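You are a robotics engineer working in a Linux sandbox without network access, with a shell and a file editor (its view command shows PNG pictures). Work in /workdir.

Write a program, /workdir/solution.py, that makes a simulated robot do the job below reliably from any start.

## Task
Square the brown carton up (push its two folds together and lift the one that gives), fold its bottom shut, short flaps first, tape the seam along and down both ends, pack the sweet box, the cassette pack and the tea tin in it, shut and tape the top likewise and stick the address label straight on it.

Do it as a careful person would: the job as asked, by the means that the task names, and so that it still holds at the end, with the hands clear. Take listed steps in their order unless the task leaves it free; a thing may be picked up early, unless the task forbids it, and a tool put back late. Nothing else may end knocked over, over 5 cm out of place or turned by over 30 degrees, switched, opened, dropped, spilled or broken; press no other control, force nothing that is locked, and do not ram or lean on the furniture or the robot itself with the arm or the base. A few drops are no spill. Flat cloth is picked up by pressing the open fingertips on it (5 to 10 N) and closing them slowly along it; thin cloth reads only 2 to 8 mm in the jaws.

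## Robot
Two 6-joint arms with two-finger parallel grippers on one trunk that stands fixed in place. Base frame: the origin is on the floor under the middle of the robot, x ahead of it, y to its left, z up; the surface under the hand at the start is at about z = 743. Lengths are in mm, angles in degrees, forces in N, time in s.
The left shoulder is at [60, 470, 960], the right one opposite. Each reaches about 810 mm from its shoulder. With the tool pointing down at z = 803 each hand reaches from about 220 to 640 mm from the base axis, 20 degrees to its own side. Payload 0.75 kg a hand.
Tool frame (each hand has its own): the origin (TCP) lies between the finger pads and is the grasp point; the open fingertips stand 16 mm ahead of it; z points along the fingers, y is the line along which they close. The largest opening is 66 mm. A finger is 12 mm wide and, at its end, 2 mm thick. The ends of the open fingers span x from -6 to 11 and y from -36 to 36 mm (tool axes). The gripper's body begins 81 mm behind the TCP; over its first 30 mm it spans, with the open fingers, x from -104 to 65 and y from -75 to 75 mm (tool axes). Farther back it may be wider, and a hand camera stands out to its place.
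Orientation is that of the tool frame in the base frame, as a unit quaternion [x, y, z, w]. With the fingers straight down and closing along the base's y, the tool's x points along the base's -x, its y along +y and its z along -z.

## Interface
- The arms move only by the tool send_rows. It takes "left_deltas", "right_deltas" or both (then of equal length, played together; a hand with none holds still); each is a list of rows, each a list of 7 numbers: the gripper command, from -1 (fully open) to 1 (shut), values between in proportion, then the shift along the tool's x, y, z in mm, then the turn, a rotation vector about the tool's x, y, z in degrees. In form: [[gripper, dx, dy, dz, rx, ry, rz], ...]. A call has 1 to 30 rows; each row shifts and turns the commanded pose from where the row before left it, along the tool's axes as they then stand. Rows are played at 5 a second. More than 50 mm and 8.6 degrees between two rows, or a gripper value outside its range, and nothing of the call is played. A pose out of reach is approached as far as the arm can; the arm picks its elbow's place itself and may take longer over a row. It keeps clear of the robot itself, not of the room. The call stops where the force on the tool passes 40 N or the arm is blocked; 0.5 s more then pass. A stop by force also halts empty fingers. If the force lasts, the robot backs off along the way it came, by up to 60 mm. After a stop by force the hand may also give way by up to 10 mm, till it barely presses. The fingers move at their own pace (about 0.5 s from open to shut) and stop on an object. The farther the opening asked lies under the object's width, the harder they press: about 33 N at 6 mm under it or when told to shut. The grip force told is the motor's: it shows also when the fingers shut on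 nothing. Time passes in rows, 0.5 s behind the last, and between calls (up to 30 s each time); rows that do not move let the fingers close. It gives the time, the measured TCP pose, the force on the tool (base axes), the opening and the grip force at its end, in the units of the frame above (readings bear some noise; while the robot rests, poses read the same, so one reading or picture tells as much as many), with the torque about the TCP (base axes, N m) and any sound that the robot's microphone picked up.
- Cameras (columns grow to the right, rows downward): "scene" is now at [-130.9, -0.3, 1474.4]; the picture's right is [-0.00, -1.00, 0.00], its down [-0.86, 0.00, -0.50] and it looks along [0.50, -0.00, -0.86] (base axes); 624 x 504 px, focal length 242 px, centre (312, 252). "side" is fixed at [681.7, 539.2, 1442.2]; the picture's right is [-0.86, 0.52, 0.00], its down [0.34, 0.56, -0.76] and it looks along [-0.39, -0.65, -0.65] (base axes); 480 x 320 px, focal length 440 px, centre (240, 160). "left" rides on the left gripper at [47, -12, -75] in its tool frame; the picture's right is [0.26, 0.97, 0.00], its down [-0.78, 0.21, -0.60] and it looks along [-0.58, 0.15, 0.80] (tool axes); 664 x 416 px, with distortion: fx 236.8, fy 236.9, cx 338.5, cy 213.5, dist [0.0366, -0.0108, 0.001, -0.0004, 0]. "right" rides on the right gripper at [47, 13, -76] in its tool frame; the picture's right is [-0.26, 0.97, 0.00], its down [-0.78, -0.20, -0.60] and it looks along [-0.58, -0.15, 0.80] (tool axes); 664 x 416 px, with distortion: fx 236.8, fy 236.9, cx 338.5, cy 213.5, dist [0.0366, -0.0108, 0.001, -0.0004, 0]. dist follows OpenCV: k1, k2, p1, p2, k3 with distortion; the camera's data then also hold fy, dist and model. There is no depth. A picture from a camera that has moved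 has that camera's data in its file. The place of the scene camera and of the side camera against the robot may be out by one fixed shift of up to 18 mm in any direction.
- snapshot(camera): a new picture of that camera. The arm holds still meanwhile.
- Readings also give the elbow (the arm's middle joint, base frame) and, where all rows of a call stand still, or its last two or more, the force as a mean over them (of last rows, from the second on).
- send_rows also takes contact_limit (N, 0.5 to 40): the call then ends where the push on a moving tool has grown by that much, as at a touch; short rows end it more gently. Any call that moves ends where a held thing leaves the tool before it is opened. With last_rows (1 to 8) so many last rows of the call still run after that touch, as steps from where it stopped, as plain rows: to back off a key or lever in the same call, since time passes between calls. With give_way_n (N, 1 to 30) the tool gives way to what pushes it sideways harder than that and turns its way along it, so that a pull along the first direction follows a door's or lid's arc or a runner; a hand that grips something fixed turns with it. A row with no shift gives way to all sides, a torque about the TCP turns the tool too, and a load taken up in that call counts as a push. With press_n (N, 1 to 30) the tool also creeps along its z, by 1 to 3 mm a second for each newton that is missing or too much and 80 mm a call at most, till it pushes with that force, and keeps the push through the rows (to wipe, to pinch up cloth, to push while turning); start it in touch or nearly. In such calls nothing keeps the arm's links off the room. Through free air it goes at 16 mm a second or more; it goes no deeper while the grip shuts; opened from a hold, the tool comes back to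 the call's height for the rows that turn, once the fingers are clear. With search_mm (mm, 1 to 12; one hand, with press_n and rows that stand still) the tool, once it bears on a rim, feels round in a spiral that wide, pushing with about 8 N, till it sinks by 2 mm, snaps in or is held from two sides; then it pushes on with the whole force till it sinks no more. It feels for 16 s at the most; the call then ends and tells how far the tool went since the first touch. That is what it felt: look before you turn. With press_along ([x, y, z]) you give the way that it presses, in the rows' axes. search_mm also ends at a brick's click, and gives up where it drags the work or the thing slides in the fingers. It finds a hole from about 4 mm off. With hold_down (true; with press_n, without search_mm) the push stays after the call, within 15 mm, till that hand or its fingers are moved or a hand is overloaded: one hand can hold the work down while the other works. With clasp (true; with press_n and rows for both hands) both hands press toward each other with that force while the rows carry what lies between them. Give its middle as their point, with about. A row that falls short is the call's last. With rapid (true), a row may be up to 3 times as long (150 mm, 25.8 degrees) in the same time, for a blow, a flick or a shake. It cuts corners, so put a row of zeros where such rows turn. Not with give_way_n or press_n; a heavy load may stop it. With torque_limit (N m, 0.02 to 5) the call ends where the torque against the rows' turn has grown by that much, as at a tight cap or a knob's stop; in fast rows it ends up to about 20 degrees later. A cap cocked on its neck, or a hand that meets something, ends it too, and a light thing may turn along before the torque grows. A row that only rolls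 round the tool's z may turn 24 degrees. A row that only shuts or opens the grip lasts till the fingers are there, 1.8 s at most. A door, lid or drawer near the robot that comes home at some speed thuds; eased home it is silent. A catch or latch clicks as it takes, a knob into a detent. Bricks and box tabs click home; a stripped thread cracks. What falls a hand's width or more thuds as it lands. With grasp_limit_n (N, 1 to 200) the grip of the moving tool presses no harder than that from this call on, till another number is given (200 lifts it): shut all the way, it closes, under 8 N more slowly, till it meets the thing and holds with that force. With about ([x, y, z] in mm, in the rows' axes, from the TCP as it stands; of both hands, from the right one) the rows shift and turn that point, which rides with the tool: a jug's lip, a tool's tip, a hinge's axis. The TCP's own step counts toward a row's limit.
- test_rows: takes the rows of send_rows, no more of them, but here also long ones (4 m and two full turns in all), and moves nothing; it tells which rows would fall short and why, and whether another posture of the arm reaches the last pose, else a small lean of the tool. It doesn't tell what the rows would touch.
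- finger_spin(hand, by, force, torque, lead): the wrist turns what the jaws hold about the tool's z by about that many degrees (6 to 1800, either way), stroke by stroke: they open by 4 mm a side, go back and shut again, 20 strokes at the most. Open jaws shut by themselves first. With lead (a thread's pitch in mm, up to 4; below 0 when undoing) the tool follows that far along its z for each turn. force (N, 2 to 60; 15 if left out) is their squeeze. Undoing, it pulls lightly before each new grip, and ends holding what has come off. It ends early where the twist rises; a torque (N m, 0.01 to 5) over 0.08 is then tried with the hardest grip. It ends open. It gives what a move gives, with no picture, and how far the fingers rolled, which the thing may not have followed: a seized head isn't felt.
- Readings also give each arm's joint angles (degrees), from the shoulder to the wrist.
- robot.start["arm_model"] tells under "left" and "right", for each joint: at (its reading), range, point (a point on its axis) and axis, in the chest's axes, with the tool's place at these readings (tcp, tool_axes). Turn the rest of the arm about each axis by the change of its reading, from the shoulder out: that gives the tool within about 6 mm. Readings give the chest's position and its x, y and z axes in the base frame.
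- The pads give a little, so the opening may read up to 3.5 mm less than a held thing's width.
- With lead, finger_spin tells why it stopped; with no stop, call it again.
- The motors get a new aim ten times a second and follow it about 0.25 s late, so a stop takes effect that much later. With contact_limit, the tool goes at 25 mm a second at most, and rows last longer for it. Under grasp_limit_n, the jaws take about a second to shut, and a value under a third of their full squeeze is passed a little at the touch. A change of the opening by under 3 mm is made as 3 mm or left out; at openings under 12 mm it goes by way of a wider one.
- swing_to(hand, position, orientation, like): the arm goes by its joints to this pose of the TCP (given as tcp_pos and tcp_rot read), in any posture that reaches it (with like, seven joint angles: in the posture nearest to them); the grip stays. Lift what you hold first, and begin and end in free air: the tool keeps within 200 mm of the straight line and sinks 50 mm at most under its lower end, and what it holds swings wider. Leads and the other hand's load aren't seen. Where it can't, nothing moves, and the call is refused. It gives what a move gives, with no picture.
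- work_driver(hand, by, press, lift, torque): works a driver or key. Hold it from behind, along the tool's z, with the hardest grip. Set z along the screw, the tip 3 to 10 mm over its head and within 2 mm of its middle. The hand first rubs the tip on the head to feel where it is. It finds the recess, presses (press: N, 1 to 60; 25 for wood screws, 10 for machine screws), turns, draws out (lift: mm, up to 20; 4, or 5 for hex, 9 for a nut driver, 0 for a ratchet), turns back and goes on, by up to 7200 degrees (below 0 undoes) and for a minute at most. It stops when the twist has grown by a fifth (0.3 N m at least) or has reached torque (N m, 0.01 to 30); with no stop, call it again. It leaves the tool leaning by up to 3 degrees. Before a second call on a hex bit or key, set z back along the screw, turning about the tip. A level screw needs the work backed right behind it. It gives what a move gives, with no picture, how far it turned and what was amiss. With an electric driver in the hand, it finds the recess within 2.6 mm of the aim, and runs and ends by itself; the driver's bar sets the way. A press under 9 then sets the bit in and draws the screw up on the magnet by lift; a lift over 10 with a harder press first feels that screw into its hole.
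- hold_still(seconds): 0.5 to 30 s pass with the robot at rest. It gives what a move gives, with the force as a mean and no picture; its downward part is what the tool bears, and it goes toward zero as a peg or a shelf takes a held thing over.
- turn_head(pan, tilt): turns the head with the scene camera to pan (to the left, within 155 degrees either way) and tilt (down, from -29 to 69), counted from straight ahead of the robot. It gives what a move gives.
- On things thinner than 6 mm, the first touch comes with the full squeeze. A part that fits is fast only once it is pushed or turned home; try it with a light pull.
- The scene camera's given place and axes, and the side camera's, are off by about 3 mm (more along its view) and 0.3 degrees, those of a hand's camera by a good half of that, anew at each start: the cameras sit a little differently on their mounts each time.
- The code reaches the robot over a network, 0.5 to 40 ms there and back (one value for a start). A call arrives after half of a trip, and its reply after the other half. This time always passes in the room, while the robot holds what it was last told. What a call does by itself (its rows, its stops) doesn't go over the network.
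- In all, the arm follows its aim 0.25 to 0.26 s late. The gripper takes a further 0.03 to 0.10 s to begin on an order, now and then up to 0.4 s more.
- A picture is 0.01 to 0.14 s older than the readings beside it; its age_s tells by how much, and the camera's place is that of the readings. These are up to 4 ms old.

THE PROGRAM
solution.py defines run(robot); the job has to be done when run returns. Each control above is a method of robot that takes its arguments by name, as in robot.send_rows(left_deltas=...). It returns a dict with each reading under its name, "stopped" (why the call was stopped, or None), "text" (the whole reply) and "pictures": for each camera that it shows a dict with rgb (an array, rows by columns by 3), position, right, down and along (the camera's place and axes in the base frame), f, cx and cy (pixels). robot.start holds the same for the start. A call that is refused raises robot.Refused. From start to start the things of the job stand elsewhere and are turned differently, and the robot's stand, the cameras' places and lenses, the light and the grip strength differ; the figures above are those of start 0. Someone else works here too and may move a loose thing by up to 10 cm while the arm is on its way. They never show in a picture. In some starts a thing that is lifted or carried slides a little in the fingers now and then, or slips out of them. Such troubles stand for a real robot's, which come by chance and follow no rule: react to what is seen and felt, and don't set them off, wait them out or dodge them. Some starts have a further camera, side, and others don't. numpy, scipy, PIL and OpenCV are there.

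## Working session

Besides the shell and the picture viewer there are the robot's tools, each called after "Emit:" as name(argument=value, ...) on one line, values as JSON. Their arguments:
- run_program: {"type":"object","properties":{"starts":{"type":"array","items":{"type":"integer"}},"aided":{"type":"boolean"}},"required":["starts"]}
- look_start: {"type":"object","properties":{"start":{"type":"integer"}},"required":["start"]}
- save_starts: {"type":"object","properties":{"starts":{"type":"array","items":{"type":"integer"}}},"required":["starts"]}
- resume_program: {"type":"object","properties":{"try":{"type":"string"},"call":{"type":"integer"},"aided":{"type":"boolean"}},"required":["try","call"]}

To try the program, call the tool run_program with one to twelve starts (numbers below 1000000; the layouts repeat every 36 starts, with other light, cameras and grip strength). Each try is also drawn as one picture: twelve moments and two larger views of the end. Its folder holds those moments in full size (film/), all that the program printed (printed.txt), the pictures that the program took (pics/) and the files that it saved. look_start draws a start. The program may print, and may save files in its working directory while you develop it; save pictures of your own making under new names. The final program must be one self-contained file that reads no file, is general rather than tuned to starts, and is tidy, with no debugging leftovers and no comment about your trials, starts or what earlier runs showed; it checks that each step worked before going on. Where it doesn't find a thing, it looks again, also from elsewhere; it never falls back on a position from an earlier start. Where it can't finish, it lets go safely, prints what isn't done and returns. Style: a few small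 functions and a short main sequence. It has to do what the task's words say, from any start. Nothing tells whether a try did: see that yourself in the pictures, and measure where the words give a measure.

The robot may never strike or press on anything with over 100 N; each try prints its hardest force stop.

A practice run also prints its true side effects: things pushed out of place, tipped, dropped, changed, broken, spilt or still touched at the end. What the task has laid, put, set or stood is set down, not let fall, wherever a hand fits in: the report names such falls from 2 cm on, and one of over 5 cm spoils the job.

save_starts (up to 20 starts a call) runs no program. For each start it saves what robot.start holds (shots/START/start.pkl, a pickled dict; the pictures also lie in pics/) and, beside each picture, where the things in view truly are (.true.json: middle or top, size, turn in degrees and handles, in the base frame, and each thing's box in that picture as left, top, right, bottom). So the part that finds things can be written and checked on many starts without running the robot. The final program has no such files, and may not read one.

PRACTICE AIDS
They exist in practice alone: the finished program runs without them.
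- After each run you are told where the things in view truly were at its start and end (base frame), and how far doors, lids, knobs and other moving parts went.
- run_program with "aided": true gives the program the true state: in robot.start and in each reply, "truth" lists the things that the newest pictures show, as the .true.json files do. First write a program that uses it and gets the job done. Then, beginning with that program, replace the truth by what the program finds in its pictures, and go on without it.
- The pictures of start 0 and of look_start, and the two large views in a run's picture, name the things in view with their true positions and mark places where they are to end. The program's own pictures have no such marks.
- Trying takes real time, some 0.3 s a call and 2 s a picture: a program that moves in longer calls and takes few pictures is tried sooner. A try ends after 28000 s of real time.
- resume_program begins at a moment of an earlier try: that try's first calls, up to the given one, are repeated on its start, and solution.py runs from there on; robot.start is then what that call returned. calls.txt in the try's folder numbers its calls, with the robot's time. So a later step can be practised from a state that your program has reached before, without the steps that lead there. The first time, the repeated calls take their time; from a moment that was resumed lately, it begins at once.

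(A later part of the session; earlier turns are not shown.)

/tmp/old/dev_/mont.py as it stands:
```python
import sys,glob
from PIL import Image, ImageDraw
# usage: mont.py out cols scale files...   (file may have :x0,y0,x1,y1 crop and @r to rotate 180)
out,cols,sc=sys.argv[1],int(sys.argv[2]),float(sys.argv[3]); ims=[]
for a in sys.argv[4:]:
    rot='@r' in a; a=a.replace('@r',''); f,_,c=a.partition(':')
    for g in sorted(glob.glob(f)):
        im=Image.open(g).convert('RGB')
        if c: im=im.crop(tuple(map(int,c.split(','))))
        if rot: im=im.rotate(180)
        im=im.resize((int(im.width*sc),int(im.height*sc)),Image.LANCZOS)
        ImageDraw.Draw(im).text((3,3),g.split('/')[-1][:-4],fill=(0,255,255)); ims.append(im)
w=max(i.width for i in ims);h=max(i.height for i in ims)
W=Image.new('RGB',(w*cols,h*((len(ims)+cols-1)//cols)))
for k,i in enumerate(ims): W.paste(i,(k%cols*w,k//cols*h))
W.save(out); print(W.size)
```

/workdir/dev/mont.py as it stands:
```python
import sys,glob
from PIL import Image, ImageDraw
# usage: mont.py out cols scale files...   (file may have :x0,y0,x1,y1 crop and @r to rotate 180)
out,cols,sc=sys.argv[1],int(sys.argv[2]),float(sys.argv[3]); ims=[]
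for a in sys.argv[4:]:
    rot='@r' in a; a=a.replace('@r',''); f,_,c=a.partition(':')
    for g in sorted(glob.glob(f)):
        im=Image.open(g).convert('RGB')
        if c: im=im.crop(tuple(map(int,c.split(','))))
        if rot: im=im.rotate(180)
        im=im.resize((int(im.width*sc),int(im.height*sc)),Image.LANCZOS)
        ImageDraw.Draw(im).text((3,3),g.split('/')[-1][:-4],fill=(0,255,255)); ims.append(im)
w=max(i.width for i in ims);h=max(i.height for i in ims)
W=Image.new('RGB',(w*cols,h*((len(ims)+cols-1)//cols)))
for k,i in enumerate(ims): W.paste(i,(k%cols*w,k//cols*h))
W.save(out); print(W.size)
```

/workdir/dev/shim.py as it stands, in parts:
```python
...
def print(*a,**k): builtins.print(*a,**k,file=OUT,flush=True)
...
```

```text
truly, parts that move: brown carton left bottom flap turns from 90 (shut) to 0 (open) degrees: 0 at the start, 0 to 161.5 on the way, 89.7 at the end; brown carton front bottom flap turns from 90 (shut) to 0 (open) degrees: 0 at the start, -1.1 to 91 on the way, 90 at the end; brown carton back bottom flap turns from 90 (shut) to 0 (open) degrees: 0 at the start, -1.4 to 90.8 on the way, 90 at the end; brown carton left wall turns from 90 (shut) to 0 (open) degrees: 2 at the start, 2 to 135 on the way, 90.5 at the end; brown carton back wall turns from 90 (shut) to 0 (open) degrees: 178 at the start, 45 to 178 on the way, 89.5 at the end; brown carton left top flap turns from 90 (shut) to 0 (open) degrees: 0 at the start, 0 to 93.4 on the way, 89.9 at the end; brown carton front top flap turns from 90 (shut) to 0 (open) degrees: 0 at the start, -92.7 to 90.3 on the way, 90.3 at the end; brown carton back top flap turns from 90 (shut) to 0 (open) degrees: 0 at the start, -103.2 to 90.3 on the way, 90.2 at the end

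start 404: the program ran to its end; ended at 1108 s after 529 calls; force stops 0; side effects: none; picture: runs/131_start404/film.png
truly, at the start (base frame, mm): brown carton middle [382.0, -238.0, 742.0], turned -111.0 degrees; sweet box middle [455.0, 0.0, 759.0], turned -62.0 degrees; brown carton inside top [338.0, -220.0, 819.0], turned -111.0 degrees; cassette pack middle [407.0, 166.0, 776.0], turned -173.0 degrees; tea tin middle [517.0, 172.0, 776.0], turned 15.0 degrees; address label middle [610.0, -30.0, 816.0], turned -79.0 degrees; brown carton left bottom flap middle [313.0, -173.0, 749.0], turned to 0.0 degrees (shut 90.0, open 0.0); brown carton front bottom flap middle [297.0, -204.0, 742.0], turned to 0.0 degrees (shut 90.0, open 0.0); brown carton left wall middle [395.0, -205.0, 749.0], turned to 2.0 degrees (shut 90.0, open 0.0); brown carton back bottom flap middle [242.0, -344.0, 751.0], turned to 0.0 degrees (shut 90.0, open 0.0); brown carton left top flap middle [476.0, -236.0, 749.0], turned to 0.0 degrees (shut 90.0, open 0.0); brown carton back wall middle [328.0, -377.0, 751.0], turned to 178.0 degrees (shut 90.0, open 0.0); brown carton front top flap middle [467.0, -271.0, 742.0], turned to 0.0 degrees (shut 90.0, open 0.0); brown carton back top flap middle [413.0, -410.0, 751.0], turned to 0.0 degrees (shut 90.0, open 0.0)
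truly, at the end (base frame, mm): brown carton middle [454.0, -76.0, 795.0], turned -40.0 degrees; sweet box middle [398.0, -99.0, 766.0], turned 148.0 degrees; brown carton inside top [405.0, -135.0, 748.0], turned -40.0 degrees; cassette pack middle [365.0, -138.0, 782.0], turned 147.0 degrees; tea tin middle [445.0, -191.0, 783.0], turned -24.0 degrees; address label middle [428.0, -107.0, 850.0], turned -132.0 degrees; red tape gun middle [427.0, -641.0, 770.0], turned -18.0 degrees; brown carton back top flap middle [379.0, -164.0, 849.0], turned to 90.2 degrees (shut 90.0, open 0.0); brown carton back wall middle [355.0, -193.0, 795.0], turned to 89.2 degrees (shut 90.0, open 0.0); brown carton right top flap middle [462.0, -181.0, 845.0], turned to 89.9 degrees (shut 90.0, open 0.0); brown carton right wall middle [491.0, -206.0, 795.0], turned to 90.8 degrees (shut 90.0, open 0.0)
truly, parts that move: brown carton left bottom flap turns from 90 (shut) to 0 (open) degrees: 0 at the start, 0 to 162.9 on the way, 89.7 at the end; brown carton front bottom flap turns from 90 (shut) to 0 (open) degrees: 0 at the start, -1.4 to 90.9 on the way, 90 at the end; brown carton left wall turns from 90 (shut) to 0 (open) degrees: 2 at the start, 2 to 135 on the way, 90.8 at the end; brown carton back bottom flap turns from 90 (shut) to 0 (open) degrees: 0 at the start, -1.4 to 90.9 on the way, 90 at the end; brown carton left top flap turns from 90 (shut) to 0 (open) degrees: 0 at the start, 0 to 92.5 on the way, 89.9 at the end; brown carton back wall turns from 90 (shut) to 0 (open) degrees: 178 at the start, 45 to 178 on the way, 89.2 at the end; brown carton front top flap turns from 90 (shut) to 0 (open) degrees: 0 at the start, -92.1 to 90.3 on the way, 90.3 at the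 end; brown carton back top flap turns from 90 (shut) to 0 (open) degrees: 0 at the start, -100.3 to 90.3 on the way, 90.2 at the end

start 405: the program ran to its end; ended at 371 s after 164 calls; force stops 0; side effects: pc tea is still touched; pc tapes is still touched; picture: runs/131_start405/film.png
truly, at the start (base frame, mm): brown carton middle [302.0, -318.0, 732.0], turned -73.0 degrees; sweet box middle [380.0, -128.0, 749.0], turned -10.0 degrees; brown carton inside top [257.0, -332.0, 809.0], turned -73.0 degrees; cassette pack middle [360.0, 113.0, 766.0], turned 176.0 degrees; tea tin middle [334.0, -1.0, 766.0], turned 135.0 degrees; address label middle [485.0, -13.0, 806.0], turned -96.0 degrees; brown carton back top flap middle [432.0, -436.0, 741.0], turned to 0.0 degrees (shut 90.0, open 0.0); brown carton back wall middle [345.0, -462.0, 741.0], turned to 178.0 degrees (shut 90.0, open 0.0); label feeder middle [523.0, -17.0, 768.0], turned -96.0 degrees; brown carton left top flap middle [376.0, -260.0, 739.0], turned to 0.0 degrees (shut 90.0, open 0.0); brown carton left wall middle [292.0, -285.0, 739.0], turned to 2.0 degrees (shut 90.0, open 0.0); brown carton leaflet middle [631.0, -397.0, 863.0], turned -105.0 degrees; brown carton back bottom flap middle [257.0, -488.0, 741.0], turned to 0.0 degrees (shut 90.0, open 0.0); brown carton front top flap middle [390.0, -292.0, 732.0], turned to 0.0 degrees (shut 90.0, open 0.0); brown carton left bottom flap middle [208.0, -310.0, 739.0], turned to 0.0 degrees (shut 90.0, open 0.0); brown carton front bottom flap middle [215.0, -344.0, 732.0], turned to 0.0 degrees (shut 90.0, open 0.0)
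truly, at the end (base frame, mm): brown carton middle [302.0, -318.0, 732.0], turned -73.0 degrees; sweet box middle [332.0, -23.0, 749.0], turned 141.0 degrees; brown carton inside top [257.0, -332.0, 809.0], turned -73.0 degrees; cassette pack middle [53.0, -84.0, 868.0], turned 151.0 degrees; tea tin middle [204.0, 80.0, 763.0], turned 115.0 degrees; address label middle [485.0, -13.0, 806.0], turned -96.0 degrees; brown carton left wall middle [292.0, -285.0, 739.0], turned to 2.0 degrees (shut 90.0, open 0.0); brown carton left top flap middle [376.0, -260.0, 739.0], turned to 0.0 degrees (shut 90.0, open 0.0); brown carton left bottom flap middle [208.0, -310.0, 739.0], turned to 0.0 degrees (shut 90.0, open 0.0); label feeder middle [523.0, -17.0, 768.0], turned -96.0 degrees; brown carton front top flap middle [390.0, -292.0, 732.0], turned to 0.0 degrees (shut 90.0, open 0.0); brown carton front bottom flap middle [215.0, -344.0, 732.0], turned to 0.0 degrees (shut 90.0, open 0.0)
truly, parts that move: brown carton back top flap turns from 90 (shut) to 0 (open) degrees: 0 at the start, 0 to 0 on the way, 0 at the end; brown carton back wall turns from 90 (shut) to 0 (open) degrees: 178 at the start, 178 to 178 on the way, 178 at the end; brown carton left top flap turns from 90 (shut) to 0 (open) degrees: 0 at the start, 0 to 0 on the way, 0 at the end; brown carton left wall turns from 90 (shut) to 0 (open) degrees: 2 at the start, 2 to 2 on the way, 2 at the end; brown carton back bottom flap turns from 90 (shut) to 0 (open) degrees: 0 at the start, 0 to 0 on the way, 0 at the end; brown carton front top flap turns from 90 (shut) to 0 (open) degrees: 0 at the start, 0 to 0 on the way, 0 at the end; brown carton left bottom flap turns from 90 (shut) to 0 (open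) degrees: 0 at the start, 0 to 0 on the way, 0 at the end; brown carton front bottom flap turns from 90 (shut) to 0 (open) degrees: 0 at the start, 0 to 0 on the way, 0 at the end
Not done: making room, and all that follows it (the tea tin is not to be found).

start 406: the program ran to its end; ended at 1041 s after 521 calls; force stops 0; side effects: none; picture: runs/131_start406/film.png
truly, at the start (base frame, mm): brown carton middle [334.0, -75.0, 738.0], turned -69.0 degrees; sweet box middle [381.0, 196.0, 754.0], turned 18.0 degrees; brown carton inside top [290.0, -92.0, 815.0], turned -69.0 degrees; cassette pack middle [430.0, 388.0, 771.0], turned 109.0 degrees; tea tin middle [353.0, 350.0, 771.0], turned 76.0 degrees; address label middle [545.0, 196.0, 811.0], turned -72.0 degrees; brown carton left wall middle [321.0, -42.0, 744.0], turned to 2.0 degrees (shut 90.0, open 0.0); brown carton left top flap middle [402.0, -11.0, 744.0], turned to 0.0 degrees (shut 90.0, open 0.0); brown carton front top flap middle [419.0, -42.0, 738.0], turned to 0.0 degrees (shut 90.0, open 0.0); brown carton left bottom flap middle [239.0, -74.0, 744.0], turned to 0.0 degrees (shut 90.0, open 0.0); brown carton front bottom flap middle [248.0, -108.0, 738.0], turned to 0.0 degrees (shut 90.0, open 0.0); brown carton back wall middle [388.0, -215.0, 747.0], turned to 178.0 degrees (shut 90.0, open 0.0); brown carton back top flap middle [473.0, -182.0, 747.0], turned to 0.0 degrees (shut 90.0, open 0.0); brown carton back bottom flap middle [302.0, -248.0, 747.0], turned to 0.0 degrees (shut 90.0, open 0.0); label feeder middle [581.0, 207.0, 774.0], turned -72.0 degrees
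truly, at the end (base frame, mm): brown carton middle [464.0, -57.0, 791.0], turned -42.0 degrees; sweet box middle [408.0, -82.0, 761.0], turned -34.0 degrees; brown carton inside top [413.0, -115.0, 744.0], turned -42.0 degrees; cassette pack middle [371.0, -115.0, 778.0], turned 145.0 degrees; tea tin middle [455.0, -174.0, 778.0], turned 36.0 degrees; address label middle [443.0, -92.0, 846.0], turned -133.0 degrees; red tape gun middle [502.0, -428.0, 765.0], turned 34.0 degrees; brown carton back top flap middle [386.0, -142.0, 844.0], turned to 90.2 degrees (shut 90.0, open 0.0); brown carton back wall middle [360.0, -171.0, 791.0], turned to 89.3 degrees (shut 90.0, open 0.0); brown carton right top flap middle [467.0, -163.0, 840.0], turned to 89.9 degrees (shut 90.0, open 0.0)
truly, parts that move: brown carton left wall turns from 90 (shut) to 0 (open) degrees: 2 at the start, 2 to 135 on the way, 90.7 at the end; brown carton left top flap turns from 90 (shut) to 0 (open) degrees: 0 at the start, 0 to 90 on the way, 89.9 at the end; brown carton front top flap turns from 90 (shut) to 0 (open) degrees: 0 at the start, -94.8 to 90.3 on the way, 90.3 at the end; brown carton left bottom flap turns from 90 (shut) to 0 (open) degrees: 0 at the start, 0 to 164 on the way, 89.7 at the end; brown carton front bottom flap turns from 90 (shut) to 0 (open) degrees: 0 at the start, -0.5 to 91.1 on the way, 90 at the end; brown carton back wall turns from 90 (shut) to 0 (open) degrees: 178 at the start, 45 to 178 on the way, 89.3 at the end; brown carton back top flap turns from 90 (shut) to 0 (open) degrees: 0 at the start, -104.6 to 90.3 on the way, 90.2 at the end; brown carton back bottom flap turns from 90 (shut) to 0 (open) degrees: 0 at the start, -0.7 to 91 on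 the way, 90 at the end

start 407: the program ran to its end; ended at 978 s after 484 calls; force stops 0; side effects: none; picture: runs/131_start407/film.png
truly, at the start (base frame, mm): brown carton middle [385.0, -91.0, 734.0], turned -91.0 degrees; sweet box middle [447.0, 131.0, 750.0], turned -141.0 degrees; brown carton inside top [338.0, -91.0, 811.0], turned -91.0 degrees; cassette pack middle [311.0, 197.0, 767.0], turned -71.0 degrees; tea tin middle [590.0, 90.0, 767.0], turned 13.0 degrees; address label middle [557.0, 207.0, 807.0], turned -89.0 degrees; brown carton left bottom flap middle [298.0, -55.0, 740.0], turned to 0.0 degrees (shut 90.0, open 0.0); brown carton left wall middle [386.0, -56.0, 740.0], turned to 2.0 degrees (shut 90.0, open 0.0); brown carton front bottom flap middle [294.0, -90.0, 734.0], turned to 0.0 degrees (shut 90.0, open 0.0); brown carton back bottom flap middle [292.0, -240.0, 743.0], turned to 0.0 degrees (shut 90.0, open 0.0); brown carton back wall middle [383.0, -241.0, 743.0], turned to 178.0 degrees (shut 90.0, open 0.0); brown carton left top flap middle [473.0, -57.0, 740.0], turned to 0.0 degrees (shut 90.0, open 0.0); brown carton front top flap middle [477.0, -92.0, 734.0], turned to 0.0 degrees (shut 90.0, open 0.0); brown carton back top flap middle [475.0, -242.0, 743.0], turned to 0.0 degrees (shut 90.0, open 0.0); label feeder middle [595.0, 208.0, 770.0], turned -89.0 degrees
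truly, at the end (base frame, mm): brown carton middle [465.0, -68.0, 787.0], turned -42.0 degrees; sweet box middle [405.0, -89.0, 757.0], turned -36.0 degrees; brown carton inside top [414.0, -124.0, 740.0], turned -42.0 degrees; cassette pack middle [371.0, -125.0, 774.0], turned -36.0 degrees; tea tin middle [452.0, -184.0, 774.0], turned 88.0 degrees; address label middle [443.0, -97.0, 842.0], turned -132.0 degrees; red tape gun middle [501.0, -448.0, 761.0], turned 26.0 degrees; brown carton back top flap middle [386.0, -152.0, 840.0], turned to 90.2 degrees (shut 90.0, open 0.0); brown carton back wall middle [360.0, -180.0, 787.0], turned to 89.2 degrees (shut 90.0, open 0.0); brown carton right top flap middle [468.0, -173.0, 836.0], turned to 90.0 degrees (shut 90.0, open 0.0)
truly, parts that move: brown carton left bottom flap turns from 90 (shut) to 0 (open) degrees: 0 at the start, 0 to 163.2 on the way, 89.7 at the end; brown carton left wall turns from 90 (shut) to 0 (open) degrees: 2 at the start, 2 to 135 on the way, 90.8 at the end; brown carton front bottom flap turns from 90 (shut) to 0 (open) degrees: 0 at the start, -1.4 to 91 on the way, 90 at the end; brown carton back bottom flap turns from 90 (shut) to 0 (open) degrees: 0 at the start, -1.5 to 91 on the way, 90 at the end; brown carton back wall turns from 90 (shut) to 0 (open) degrees: 178 at the start, 45 to 178 on the way, 89.2 at the end; brown carton left top flap turns from 90 (shut) to 0 (open) degrees: 0 at the start, 0 to 93 on the way, 90 at the end; brown carton front top flap turns from 90 (shut) to 0 (open) degrees: 0 at the start, -91.2 to 90.3 on the way, 90.3 at the end; brown carton back top flap turns from 90 (shut) to 0 (open) degrees: 0 at the start, -101.2 to 90.3 on the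 way, 90.2 at the end

start 408: the program ran to its end; ended at 1136 s after 561 calls; force stops 0; side effects: none; picture: runs/131_start408/film.png
truly, at the start (base frame, mm): brown carton middle [492.0, -234.0, 741.0], turned -96.0 degrees; sweet box middle [455.0, 33.0, 757.0], turned 91.0 degrees; brown carton inside top [445.0, -229.0, 818.0], turned -96.0 degrees; cassette pack middle [317.0, 76.0, 774.0], turned 38.0 degrees; tea tin middle [453.0, 212.0, 774.0], turned 169.0 degrees; address label middle [543.0, 39.0, 814.0], turned -96.0 degrees; brown carton back bottom flap middle [385.0, -373.0, 750.0], turned to 0.0 degrees (shut 90.0, open 0.0); brown carton front bottom flap middle [401.0, -224.0, 741.0], turned to 0.0 degrees (shut 90.0, open 0.0); brown carton left bottom flap middle [409.0, -189.0, 747.0], turned to 0.0 degrees (shut 90.0, open 0.0); brown carton back wall middle [476.0, -383.0, 750.0], turned to 178.0 degrees (shut 90.0, open 0.0); brown carton left wall middle [496.0, -199.0, 747.0], turned to 2.0 degrees (shut 90.0, open 0.0); brown carton back top flap middle [567.0, -393.0, 750.0], turned to 0.0 degrees (shut 90.0, open 0.0); brown carton front top flap middle [583.0, -244.0, 741.0], turned to 0.0 degrees (shut 90.0, open 0.0); brown carton left top flap middle [583.0, -208.0, 747.0], turned to 0.0 degrees (shut 90.0, open 0.0); label feeder middle [581.0, 34.0, 777.0], turned -96.0 degrees; brown carton leaflet middle [745.0, -317.0, 872.0], turned -97.0 degrees
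truly, at the end (base frame, mm): brown carton middle [458.0, -100.0, 794.0], turned -39.0 degrees; sweet box middle [405.0, -126.0, 764.0], turned 150.0 degrees; brown carton inside top [410.0, -160.0, 747.0], turned -39.0 degrees; cassette pack middle [368.0, -167.0, 781.0], turned -33.0 degrees; tea tin middle [451.0, -215.0, 781.0], turned 129.0 degrees; address label middle [430.0, -133.0, 849.0], turned -129.0 degrees; red tape gun middle [373.0, -588.0, 768.0], turned -8.0 degrees; brown carton back top flap middle [383.0, -189.0, 847.0], turned to 90.2 degrees (shut 90.0, open 0.0); brown carton back wall middle [360.0, -219.0, 794.0], turned to 89.1 degrees (shut 90.0, open 0.0); brown carton right top flap middle [466.0, -205.0, 843.0], turned to 89.9 degrees (shut 90.0, open 0.0); brown carton right wall middle [496.0, -230.0, 794.0], turned to 90.9 degrees (shut 90.0, open 0.0)
truly, parts that move: brown carton back bottom flap turns from 90 (shut) to 0 (open) degrees: 0 at the start, -1.5 to 90.7 on the way, 90 at the end; brown carton front bottom flap turns from 90 (shut) to 0 (open) degrees: 0 at the start, -1.3 to 90.8 on the way, 90 at the end; brown carton left bottom flap turns from 90 (shut) to 0 (open) degrees: 0 at the start, 0 to 160.7 on the way, 89.7 at the end; brown carton back wall turns from 90 (shut) to 0 (open) degrees: 178 at the start, 45 to 178 on the way, 89.1 at the end; brown carton left wall turns from 90 (shut) to 0 (open) degrees: 2 at the start, 2 to 135 on the way, 90.9 at the end; brown carton back top flap turns from 90 (shut) to 0 (open) degrees: 0 at the start, -100 to 90.3 on the way, 90.2 at the end; brown carton front top flap turns from 90 (shut) to 0 (open) degrees: 0 at the start, -93.1 to 90.3 on the way, 90.3 at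 the end; brown carton left top flap turns from 90 (shut) to 0 (open) degrees: 0 at the start, 0 to 93.6 on the way, 89.9 at the end

start 409: the program ran to its end; ended at 1092 s after 547 calls; force stops 0; side effects: none; picture: runs/131_start409/film.png
truly, at the start (base frame, mm): brown carton middle [332.0, -193.0, 741.0], turned -107.0 degrees; sweet box middle [366.0, -6.0, 757.0], turned 13.0 degrees; brown carton inside top [286.0, -180.0, 818.0], turned -107.0 degrees; cassette pack middle [339.0, 135.0, 774.0], turned 70.0 degrees; tea tin middle [427.0, 115.0, 774.0], turned 69.0 degrees; address label middle [567.0, 66.0, 814.0], turned -102.0 degrees; brown carton left bottom flap middle [258.0, -134.0, 748.0], turned to 0.0 degrees (shut 90.0, open 0.0); label feeder middle [604.0, 58.0, 777.0], turned -102.0 degrees; brown carton left wall middle [342.0, -160.0, 748.0], turned to 2.0 degrees (shut 90.0, open 0.0); brown carton front bottom flap middle [244.0, -167.0, 741.0], turned to 0.0 degrees (shut 90.0, open 0.0); brown carton left top flap middle [425.0, -185.0, 748.0], turned to 0.0 degrees (shut 90.0, open 0.0); brown carton front top flap middle [419.0, -220.0, 741.0], turned to 0.0 degrees (shut 90.0, open 0.0); brown carton back wall middle [288.0, -337.0, 750.0], turned to 178.0 degrees (shut 90.0, open 0.0); brown carton back top flap middle [376.0, -363.0, 750.0], turned to 0.0 degrees (shut 90.0, open 0.0); brown carton back bottom flap middle [201.0, -311.0, 750.0], turned to 0.0 degrees (shut 90.0, open 0.0); red tape gun middle [373.0, -541.0, 768.0], turned 4.0 degrees
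truly, at the end (base frame, mm): brown carton middle [457.0, -47.0, 794.0], turned -39.0 degrees; sweet box middle [401.0, -69.0, 765.0], turned 150.0 degrees; brown carton inside top [409.0, -107.0, 747.0], turned -39.0 degrees; cassette pack middle [363.0, -111.0, 781.0], turned 147.0 degrees; tea tin middle [451.0, -161.0, 782.0], turned 31.0 degrees; address label middle [445.0, -85.0, 850.0], turned -129.0 degrees; red tape gun middle [372.0, -542.0, 768.0], turned 3.0 degrees; brown carton back wall middle [359.0, -166.0, 794.0], turned to 89.3 degrees (shut 90.0, open 0.0); brown carton back top flap middle [383.0, -136.0, 847.0], turned to 90.2 degrees (shut 90.0, open 0.0); brown carton right top flap middle [466.0, -152.0, 844.0], turned to 90.0 degrees (shut 90.0, open 0.0)
truly, parts that move: brown carton left bottom flap turns from 90 (shut) to 0 (open) degrees: 0 at the start, 0 to 161.1 on the way, 89.7 at the end; brown carton left wall turns from 90 (shut) to 0 (open) degrees: 2 at the start, 2 to 135 on the way, 90.7 at the end; brown carton front bottom flap turns from 90 (shut) to 0 (open) degrees: 0 at the start, 0 to 90.6 on the way, 90 at the end; brown carton left top flap turns from 90 (shut) to 0 (open) degrees: 0 at the start, 0 to 91.6 on the way, 90 at the end; brown carton front top flap turns from 90 (shut) to 0 (open) degrees: 0 at the start, -92.4 to 90.3 on the way, 90.3 at the end; brown carton back wall turns from 90 (shut) to 0 (open) degrees: 178 at the start, 45 to 178 on the way, 89.3 at the end; brown carton back top flap turns from 90 (shut) to 0 (open) degrees: 0 at the start, -100.8 to 90.3 on the way, 90.2 at the end; brown carton back bottom flap turns from 90 (shut) to 0 (open) degrees: 0 at the start, 0 to 90.6 on the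 way, 90 at the end

start 410: the program ran to its end; ended at 1210 s after 579 calls; force stops 0; side effects: none; picture: runs/131_start410/film.png
truly, at the start (base frame, mm): brown carton middle [332.0, -266.0, 739.0], turned -92.0 degrees; sweet box middle [373.0, -13.0, 755.0], turned -170.0 degrees; brown carton inside top [285.0, -264.0, 816.0], turned -92.0 degrees; cassette pack middle [429.0, 81.0, 772.0], turned -171.0 degrees; tea tin middle [347.0, 237.0, 772.0], turned 58.0 degrees; address label middle [576.0, 74.0, 812.0], turned -112.0 degrees; brown carton left wall middle [334.0, -230.0, 746.0], turned to 2.0 degrees (shut 90.0, open 0.0); label feeder middle [611.0, 60.0, 775.0], turned -112.0 degrees; brown carton left top flap middle [421.0, -234.0, 746.0], turned to 0.0 degrees (shut 90.0, open 0.0); brown carton front top flap middle [424.0, -269.0, 739.0], turned to 0.0 degrees (shut 90.0, open 0.0); brown carton back wall middle [327.0, -415.0, 748.0], turned to 178.0 degrees (shut 90.0, open 0.0); brown carton left bottom flap middle [246.0, -227.0, 746.0], turned to 0.0 degrees (shut 90.0, open 0.0); brown carton front bottom flap middle [241.0, -262.0, 739.0], turned to 0.0 degrees (shut 90.0, open 0.0); brown carton back top flap middle [418.0, -419.0, 748.0], turned to 0.0 degrees (shut 90.0, open 0.0); brown carton back bottom flap middle [236.0, -412.0, 748.0], turned to 0.0 degrees (shut 90.0, open 0.0); brown carton leaflet middle [695.0, -262.0, 870.0], turned -100.0 degrees
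truly, at the end (base frame, mm): brown carton middle [460.0, -53.0, 792.0], turned -40.0 degrees; sweet box middle [402.0, -77.0, 763.0], turned -33.0 degrees; brown carton inside top [410.0, -112.0, 745.0], turned -40.0 degrees; cassette pack middle [368.0, -112.0, 779.0], turned 147.0 degrees; tea tin middle [449.0, -168.0, 780.0], turned 20.0 degrees; address label middle [429.0, -85.0, 847.0], turned -131.0 degrees; red tape gun middle [446.0, -608.0, 766.0], turned 1.0 degrees; brown carton back top flap middle [383.0, -140.0, 845.0], turned to 90.2 degrees (shut 90.0, open 0.0); brown carton back wall middle [359.0, -169.0, 792.0], turned to 89.2 degrees (shut 90.0, open 0.0); brown carton right top flap middle [466.0, -158.0, 842.0], turned to 89.9 degrees (shut 90.0, open 0.0)
truly, parts that move: brown carton left wall turns from 90 (shut) to 0 (open) degrees: 2 at the start, 2 to 135 on the way, 90.8 at the end; brown carton left top flap turns from 90 (shut) to 0 (open) degrees: 0 at the start, -3 to 94.4 on the way, 89.9 at the end; brown carton front top flap turns from 90 (shut) to 0 (open) degrees: 0 at the start, -91.5 to 90.3 on the way, 90.3 at the end; brown carton back wall turns from 90 (shut) to 0 (open) degrees: 178 at the start, 45 to 178 on the way, 89.2 at the end; brown carton left bottom flap turns from 90 (shut) to 0 (open) degrees: 0 at the start, 0 to 161.9 on the way, 89.7 at the end; brown carton front bottom flap turns from 90 (shut) to 0 (open) degrees: 0 at the start, -1.5 to 91 on the way, 90 at the end; brown carton back top flap turns from 90 (shut) to 0 (open) degrees: 0 at the start, -103.6 to 90.3 on the way, 90.2 at the end; brown carton back bottom flap turns from 90 (shut) to 0 (open) degrees: 0 at the start, -1.4 to 90.9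 on the way, 90 at the end

start 411: the program ran to its end; ended at 1240 s after 575 calls; force stops 0; side effects: none; picture: runs/131_start411/film.png
truly, at the start (base frame, mm): brown carton middle [370.0, -318.0, 734.0], turned -101.0 degrees; sweet box middle [319.0, -130.0, 750.0], turned 11.0 degrees; brown carton inside top [323.0, -309.0, 810.0], turned -101.0 degrees; cassette pack middle [336.0, 0.0, 767.0], turned -149.0 degrees; tea tin middle [465.0, 124.0, 767.0], turned 87.0 degrees; address label middle [536.0, -101.0, 807.0], turned -101.0 degrees; brown carton back wall middle [341.0, -465.0, 743.0], turned to 178.0 degrees (shut 90.0, open 0.0); brown carton back top flap middle [431.0, -483.0, 743.0], turned to 0.0 degrees (shut 90.0, open 0.0); brown carton left bottom flap middle [290.0, -267.0, 740.0], turned to 0.0 degrees (shut 90.0, open 0.0); brown carton back bottom flap middle [252.0, -448.0, 743.0], turned to 0.0 degrees (shut 90.0, open 0.0); brown carton left wall middle [376.0, -284.0, 740.0], turned to 2.0 degrees (shut 90.0, open 0.0); label feeder middle [574.0, -108.0, 769.0], turned -101.0 degrees; brown carton front bottom flap middle [280.0, -301.0, 734.0], turned to 0.0 degrees (shut 90.0, open 0.0); brown carton front top flap middle [459.0, -335.0, 734.0], turned to 0.0 degrees (shut 90.0, open 0.0); brown carton left top flap middle [462.0, -300.0, 740.0], turned to 0.0 degrees (shut 90.0, open 0.0); red tape gun middle [310.0, -705.0, 761.0], turned -1.0 degrees
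truly, at the end (base frame, mm): brown carton middle [440.0, -137.0, 787.0], turned -49.0 degrees; sweet box middle [379.0, -150.0, 757.0], turned 139.0 degrees; brown carton inside top [381.0, -187.0, 740.0], turned -49.0 degrees; cassette pack middle [341.0, -183.0, 774.0], turned 138.0 degrees; tea tin middle [409.0, -247.0, 774.0], turned -54.0 degrees; address label middle [408.0, -162.0, 842.0], turned -139.0 degrees; red tape gun middle [311.0, -708.0, 761.0], turned -2.0 degrees; brown carton right top flap middle [429.0, -242.0, 836.0], turned to 89.9 degrees (shut 90.0, open 0.0); brown carton back top flap middle [351.0, -210.0, 840.0], turned to 90.2 degrees (shut 90.0, open 0.0); brown carton back wall middle [322.0, -235.0, 787.0], turned to 89.2 degrees (shut 90.0, open 0.0); brown carton right wall middle [453.0, -271.0, 787.0], turned to 90.8 degrees (shut 90.0, open 0.0); brown carton front top flap middle [411.0, -162.0, 840.0], turned to 90.2 degrees (shut 90.0, open 0.0); brown carton left top flap middle [332.0, -131.0, 836.0], turned to 89.9 degrees (shut 90.0, open 0.0); brown carton back bottom flap middle [351.0, -210.0, 734.0], turned to 90.0 degrees (shut 90.0, open 0.0)
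truly, parts that move: brown carton back wall turns from 90 (shut) to 0 (open) degrees: 178 at the start, 45 to 178 on the way, 89.2 at the end; brown carton back top flap turns from 90 (shut) to 0 (open) degrees: 0 at the start, -104.6 to 90.3 on the way, 90.2 at the end; brown carton left bottom flap turns from 90 (shut) to 0 (open) degrees: 0 at the start, 0 to 164.5 on the way, 89.7 at the end; brown carton back bottom flap turns from 90 (shut) to 0 (open) degrees: 0 at the start, -1.5 to 90.7 on the way, 90 at the end; brown carton left wall turns from 90 (shut) to 0 (open) degrees: 2 at the start, 2 to 135 on the way, 90.8 at the end; brown carton front bottom flap turns from 90 (shut) to 0 (open) degrees: 0 at the start, -0.9 to 90.9 on the way, 90 at the end; brown carton front top flap turns from 90 (shut) to 0 (open) degrees: 0 at the start, -89 to 90.3 on the way, 90.2 at the end; brown carton left top flap turns from 90 (shut) to 0 (open) degrees: 0 at the start, 0 to 91 on the way, 89.9 at the end
```

View /workdir/runs/131_start405/film.png

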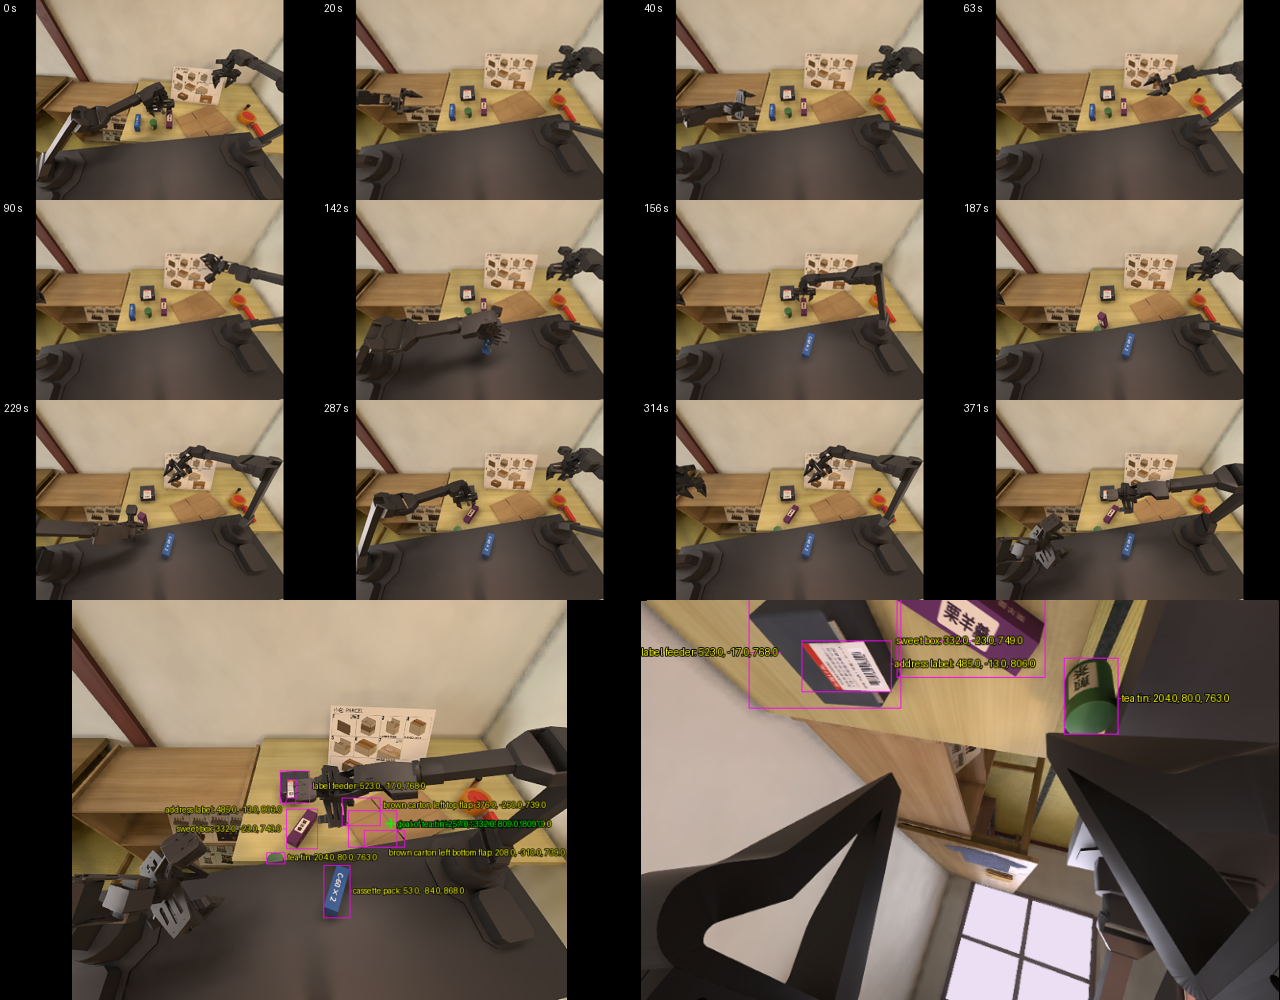

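```bash
cd /workdir; ls runs/131_start405 runs/131_start405/pics | tr '\n' ' ' | sed 's/[0-9a-z_]*\.json //g'; echo; cut -c1-170 runs/131_start405/calls.txt | sed -n 45,170p
```

```text
runs/131_start405: calls.txt film film.png pics printed.txt solution.py  runs/131_start405/pics: 000_left.png 000_right.png 000_scene.png 000_side.png 007_scene.png 009_left.png 012_left.png 015_left.png 017_left.png 021_left.png 024_left.png 026_left.png 031_left.png 038_right.png 041_right.png 044_right.png 046_right.png 050_right.png 053_right.png 055_right.png 060_right.png 070_scene.png 071_left.png 077_left.png 078_scene.png 082_scene.png 083_left.png 087_scene.png 088_right.png 106_scene.png 107_left.png 108_right.png 111_left.png 114_left.png 116_scene.png 117_left.png 118_right.png 120_left.png 123_left.png 125_scene.png 126_left.png 127_right.png 130_left.png 134_left.png 137_scene.png 138_left.png 139_right.png 142_left.png 146_left.png 149_scene.png 150_left.png 158_scene.png 159_left.png 160_right.png 162_scene.png 163_left.png 164_right.png 166_scene.png 167_left.png 168_right.png 170_scene.png 171_left.png 172_right.png 175_left.png 179_left.png 182_scene.png 183_left.png 184_right.png 187_left.png 189_left.png 
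45 84.3 s swing_to
46 87.6 s send_rows
47 87.6 s snapshot
48 90.3 s send_rows
49 91.4 s swing_to
50 95.9 s send_rows
51 126.6 s send_rows
52 127.7 s send_rows
53 131.6 s send_rows
54 131.6 s snapshot
55 131.7 s snapshot
56 133.8 s send_rows
57 135.9 s send_rows
58 137.8 s send_rows
59 141.7 s send_rows
60 141.7 s snapshot
61 141.7 s snapshot
62 143.6 s send_rows
63 144.7 s send_rows
64 146.4 s send_rows
65 146.5 s snapshot
66 146.5 s snapshot
67 152.4 s send_rows
68 156.4 s send_rows
69 156.4 s snapshot
70 156.4 s snapshot
71 158.5 s send_rows
72 160.7 s send_rows
73 163.1 s send_rows
74 169.6 s send_rows
75 172.1 s send_rows
76 172.8 s send_rows
77 174.0 s send_rows
78 175.9 s send_rows
79 177.4 s send_rows
80 178.7 s send_rows
81 179.4 s swing_to
82 184.5 s send_rows
83 185.3 s swing_to
84 186.0 s send_rows
85 187.1 s send_rows
86 187.1 s snapshot
87 187.1 s snapshot
88 187.1 s snapshot
89 194.6 s send_rows
90 195.9 s send_rows
91 195.9 s snapshot
92 200.6 s send_rows
93 200.6 s snapshot
94 208.4 s send_rows
95 208.4 s snapshot
96 208.5 s snapshot
97 208.5 s snapshot
98 215.0 s send_rows
99 215.0 s snapshot
100 219.8 s send_rows
101 219.8 s snapshot
102 228.7 s send_rows
103 228.7 s snapshot
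104 228.7 s snapshot
105 228.7 s snapshot
106 237.1 s send_rows
107 237.8 s send_rows
108 237.8 s snapshot
109 244.4 s send_rows
110 245.5 s send_rows
111 245.5 s snapshot
112 255.1 s send_rows
113 256.2 s send_rows
114 256.2 s snapshot
115 256.2 s snapshot
116 256.2 s snapshot
117 264.6 s send_rows
118 267.1 s send_rows
119 267.1 s snapshot
120 273.7 s send_rows
121 274.6 s send_rows
122 274.6 s snapshot
123 283.9 s send_rows
124 287.0 s send_rows
125 287.1 s snapshot
126 287.1 s snapshot
127 287.9 s send_rows
128 288.6 s send_rows
129 289.9 s send_rows
130 291.8 s send_rows
131 296.1 s send_rows
132 297.4 s send_rows
133 298.1 s send_rows
134 298.2 s snapshot
135 298.2 s snapshot
136 298.2 s snapshot
137 304.1 s send_rows
138 304.1 s snapshot
139 304.1 s snapshot
140 304.1 s snapshot
141 313.6 s send_rows
142 313.6 s snapshot
143 313.7 s snapshot
144 313.7 s snapshot
145 321.8 s send_rows
146 321.9 s snapshot
147 321.9 s snapshot
148 321.9 s snapshot
149 332.2 s send_rows
150 334.7 s send_rows
151 334.7 s snapshot
152 341.3 s send_rows
153 342.4 s send_rows
154 342.4 s snapshot
155 355.2 s send_rows
156 356.9 s send_rows
157 356.9 s snapshot
158 356.9 s snapshot
159 356.9 s snapshot
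160 367.0 s send_rows
161 367.7 s send_rows
162 367.7 s snapshot
163 371.5 s send_rows
164 371.5 s snapshot
```

```bash
cd /workdir && P=runs/131_start405/pics; python3 dev/mont.py v/a.png 3 0.7 $P/087_scene.png $P/088_right.png $P/106_scene.png $P/111_left.png $P/114_left.png $P/120_left.png $P/123_left.png $P/142_left.png $P/146_left.png $P/149_scene.png $P/150_left.png $P/175_left.png; cat runs/131_start405/printed.txt
```

```text
(1392, 1408)
Not done: making room, and all that follows it (the tea tin is not to be found).
```

View /workdir/v/a.png

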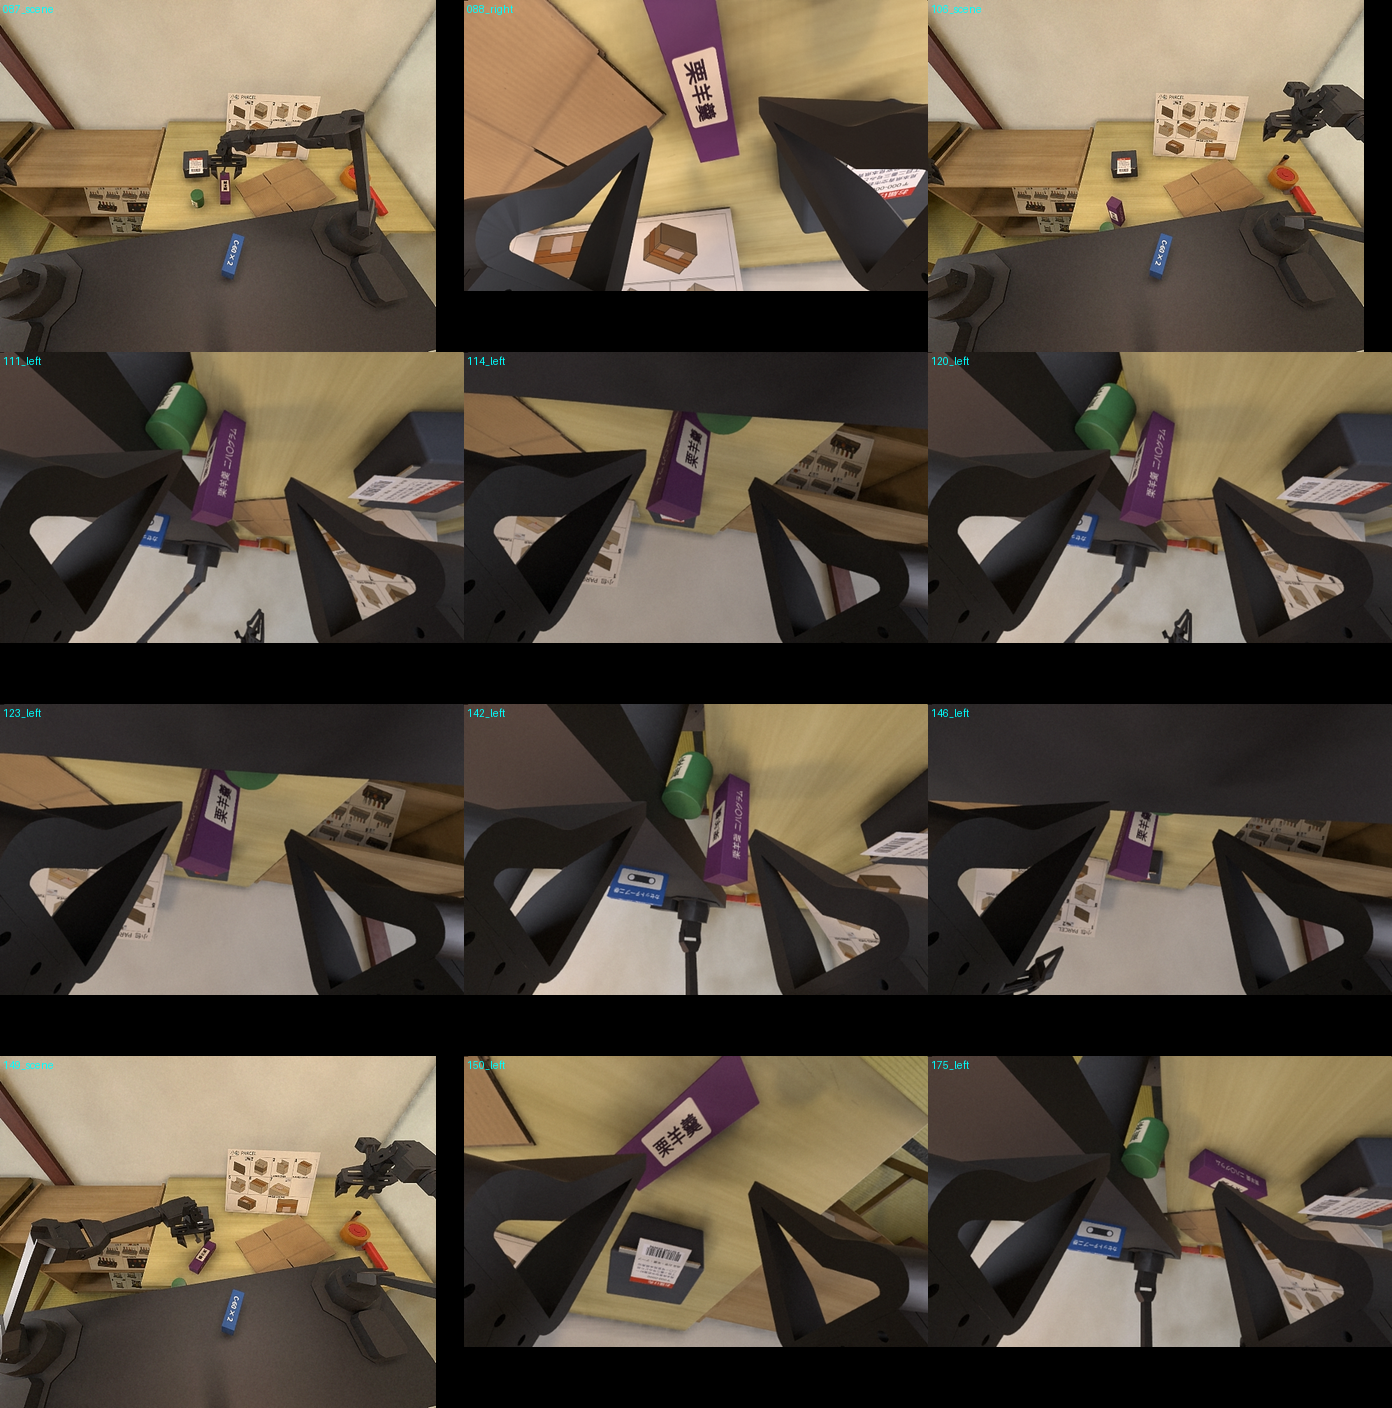

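```bash
cd /workdir && cp solution.py bak/final131.py && cat > solution.py <<'EOF'
def run(robot):
    s = robot.start
    print({k: s[k] for k in s if k.startswith("right_") and "joint" not in k or k in ("stopped", "t")})
    print([k for k in s if "heard" in k], s.get("heard"))
    print([(t.get("name"), t.get("middle")) for t in s.get("truth", []) if t.get("name") in ("sweet box", "tea tin")])
    for c in ("scene", "right", "side"):
        r = robot.snapshot(camera=c)
    raise SystemError("only looking")
EOF
```

```text
(no output)
```

Emit:
resume_program(try="131_start405", call=74, aided=true)

```text
start 405: the program crashed; ended at 170 s after 3 calls; force stops 0; side effects: pc tea is still touched; pc sweet is still touched; pc tapes is still touched; picture: runs/132_start405/film.png
truly, at the start (base frame, mm): brown carton middle [302.0, -318.0, 732.0], turned -73.0 degrees; sweet box middle [380.0, -128.0, 749.0], turned -10.0 degrees; brown carton inside top [257.0, -332.0, 809.0], turned -73.0 degrees; cassette pack middle [360.0, 113.0, 766.0], turned 176.0 degrees; tea tin middle [334.0, -1.0, 766.0], turned 135.0 degrees; address label middle [485.0, -13.0, 806.0], turned -96.0 degrees; brown carton back top flap middle [432.0, -436.0, 741.0], turned to 0.0 degrees (shut 90.0, open 0.0); brown carton back wall middle [345.0, -462.0, 741.0], turned to 178.0 degrees (shut 90.0, open 0.0); label feeder middle [523.0, -17.0, 768.0], turned -96.0 degrees; brown carton left top flap middle [376.0, -260.0, 739.0], turned to 0.0 degrees (shut 90.0, open 0.0); brown carton left wall middle [292.0, -285.0, 739.0], turned to 2.0 degrees (shut 90.0, open 0.0); brown carton leaflet middle [631.0, -397.0, 863.0], turned -105.0 degrees;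 brown carton back bottom flap middle [257.0, -488.0, 741.0], turned to 0.0 degrees (shut 90.0, open 0.0); brown carton front top flap middle [390.0, -292.0, 732.0], turned to 0.0 degrees (shut 90.0, open 0.0); brown carton left bottom flap middle [208.0, -310.0, 739.0], turned to 0.0 degrees (shut 90.0, open 0.0); brown carton front bottom flap middle [215.0, -344.0, 732.0], turned to 0.0 degrees (shut 90.0, open 0.0)
truly, at the end (base frame, mm): brown carton middle [302.0, -318.0, 732.0], turned -73.0 degrees; sweet box middle [203.0, 31.0, 817.0], turned -47.0 degrees; brown carton inside top [257.0, -332.0, 809.0], turned -73.0 degrees; cassette pack middle [53.0, -84.0, 868.0], turned 151.0 degrees; tea tin middle [202.0, 76.0, 764.0], turned 113.0 degrees; address label middle [485.0, -13.0, 806.0], turned -96.0 degrees; label feeder middle [523.0, -17.0, 768.0], turned -96.0 degrees; brown carton left wall middle [292.0, -285.0, 739.0], turned to 2.0 degrees (shut 90.0, open 0.0); brown carton left top flap middle [376.0, -260.0, 739.0], turned to 0.0 degrees (shut 90.0, open 0.0); brown carton left bottom flap middle [208.0, -310.0, 739.0], turned to 0.0 degrees (shut 90.0, open 0.0); brown carton front top flap middle [390.0, -292.0, 732.0], turned to 0.0 degrees (shut 90.0, open 0.0); brown carton front bottom flap middle [215.0, -344.0, 732.0], turned to 0.0 degrees (shut 90.0, open 0.0)
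truly, parts that move: brown carton back top flap turns from 90 (shut) to 0 (open) degrees: 0 at the start, 0 to 0 on the way, 0 at the end; brown carton back wall turns from 90 (shut) to 0 (open) degrees: 178 at the start, 178 to 178 on the way, 178 at the end; brown carton left top flap turns from 90 (shut) to 0 (open) degrees: 0 at the start, 0 to 0 on the way, 0 at the end; brown carton left wall turns from 90 (shut) to 0 (open) degrees: 2 at the start, 2 to 2 on the way, 2 at the end; brown carton back bottom flap turns from 90 (shut) to 0 (open) degrees: 0 at the start, 0 to 0 on the way, 0 at the end; brown carton front top flap turns from 90 (shut) to 0 (open) degrees: 0 at the start, 0 to 0 on the way, 0 at the end; brown carton left bottom flap turns from 90 (shut) to 0 (open) degrees: 0 at the start, 0 to 0 on the way, 0 at the end; brown carton front bottom flap turns from 90 (shut) to 0 (open) degrees: 0 at the start, 0 to 0 on the way, 0 at the end
{'stopped': None, 't': 169.6, 'right_tcp_pos': [201.3, 36.5, 900.8], 'right_tcp_rot': [0.812, -0.584, 0.004, -0.012], 'right_wrist_force': [-1.7, -6.2, -3.4], 'right_torque': [0.03, 0.0, -0.03], 'right_width': 43.6, 'right_grip_force': 10.2, 'right_elbow': [119.9, -250.0, 1163.8]}
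[] None
[('sweet box', None), ('tea tin', None)]
Traceback (most recent call last):
  File "solution.py", line 8, in run
    raise SystemError("only looking")
SystemError: only looking
```

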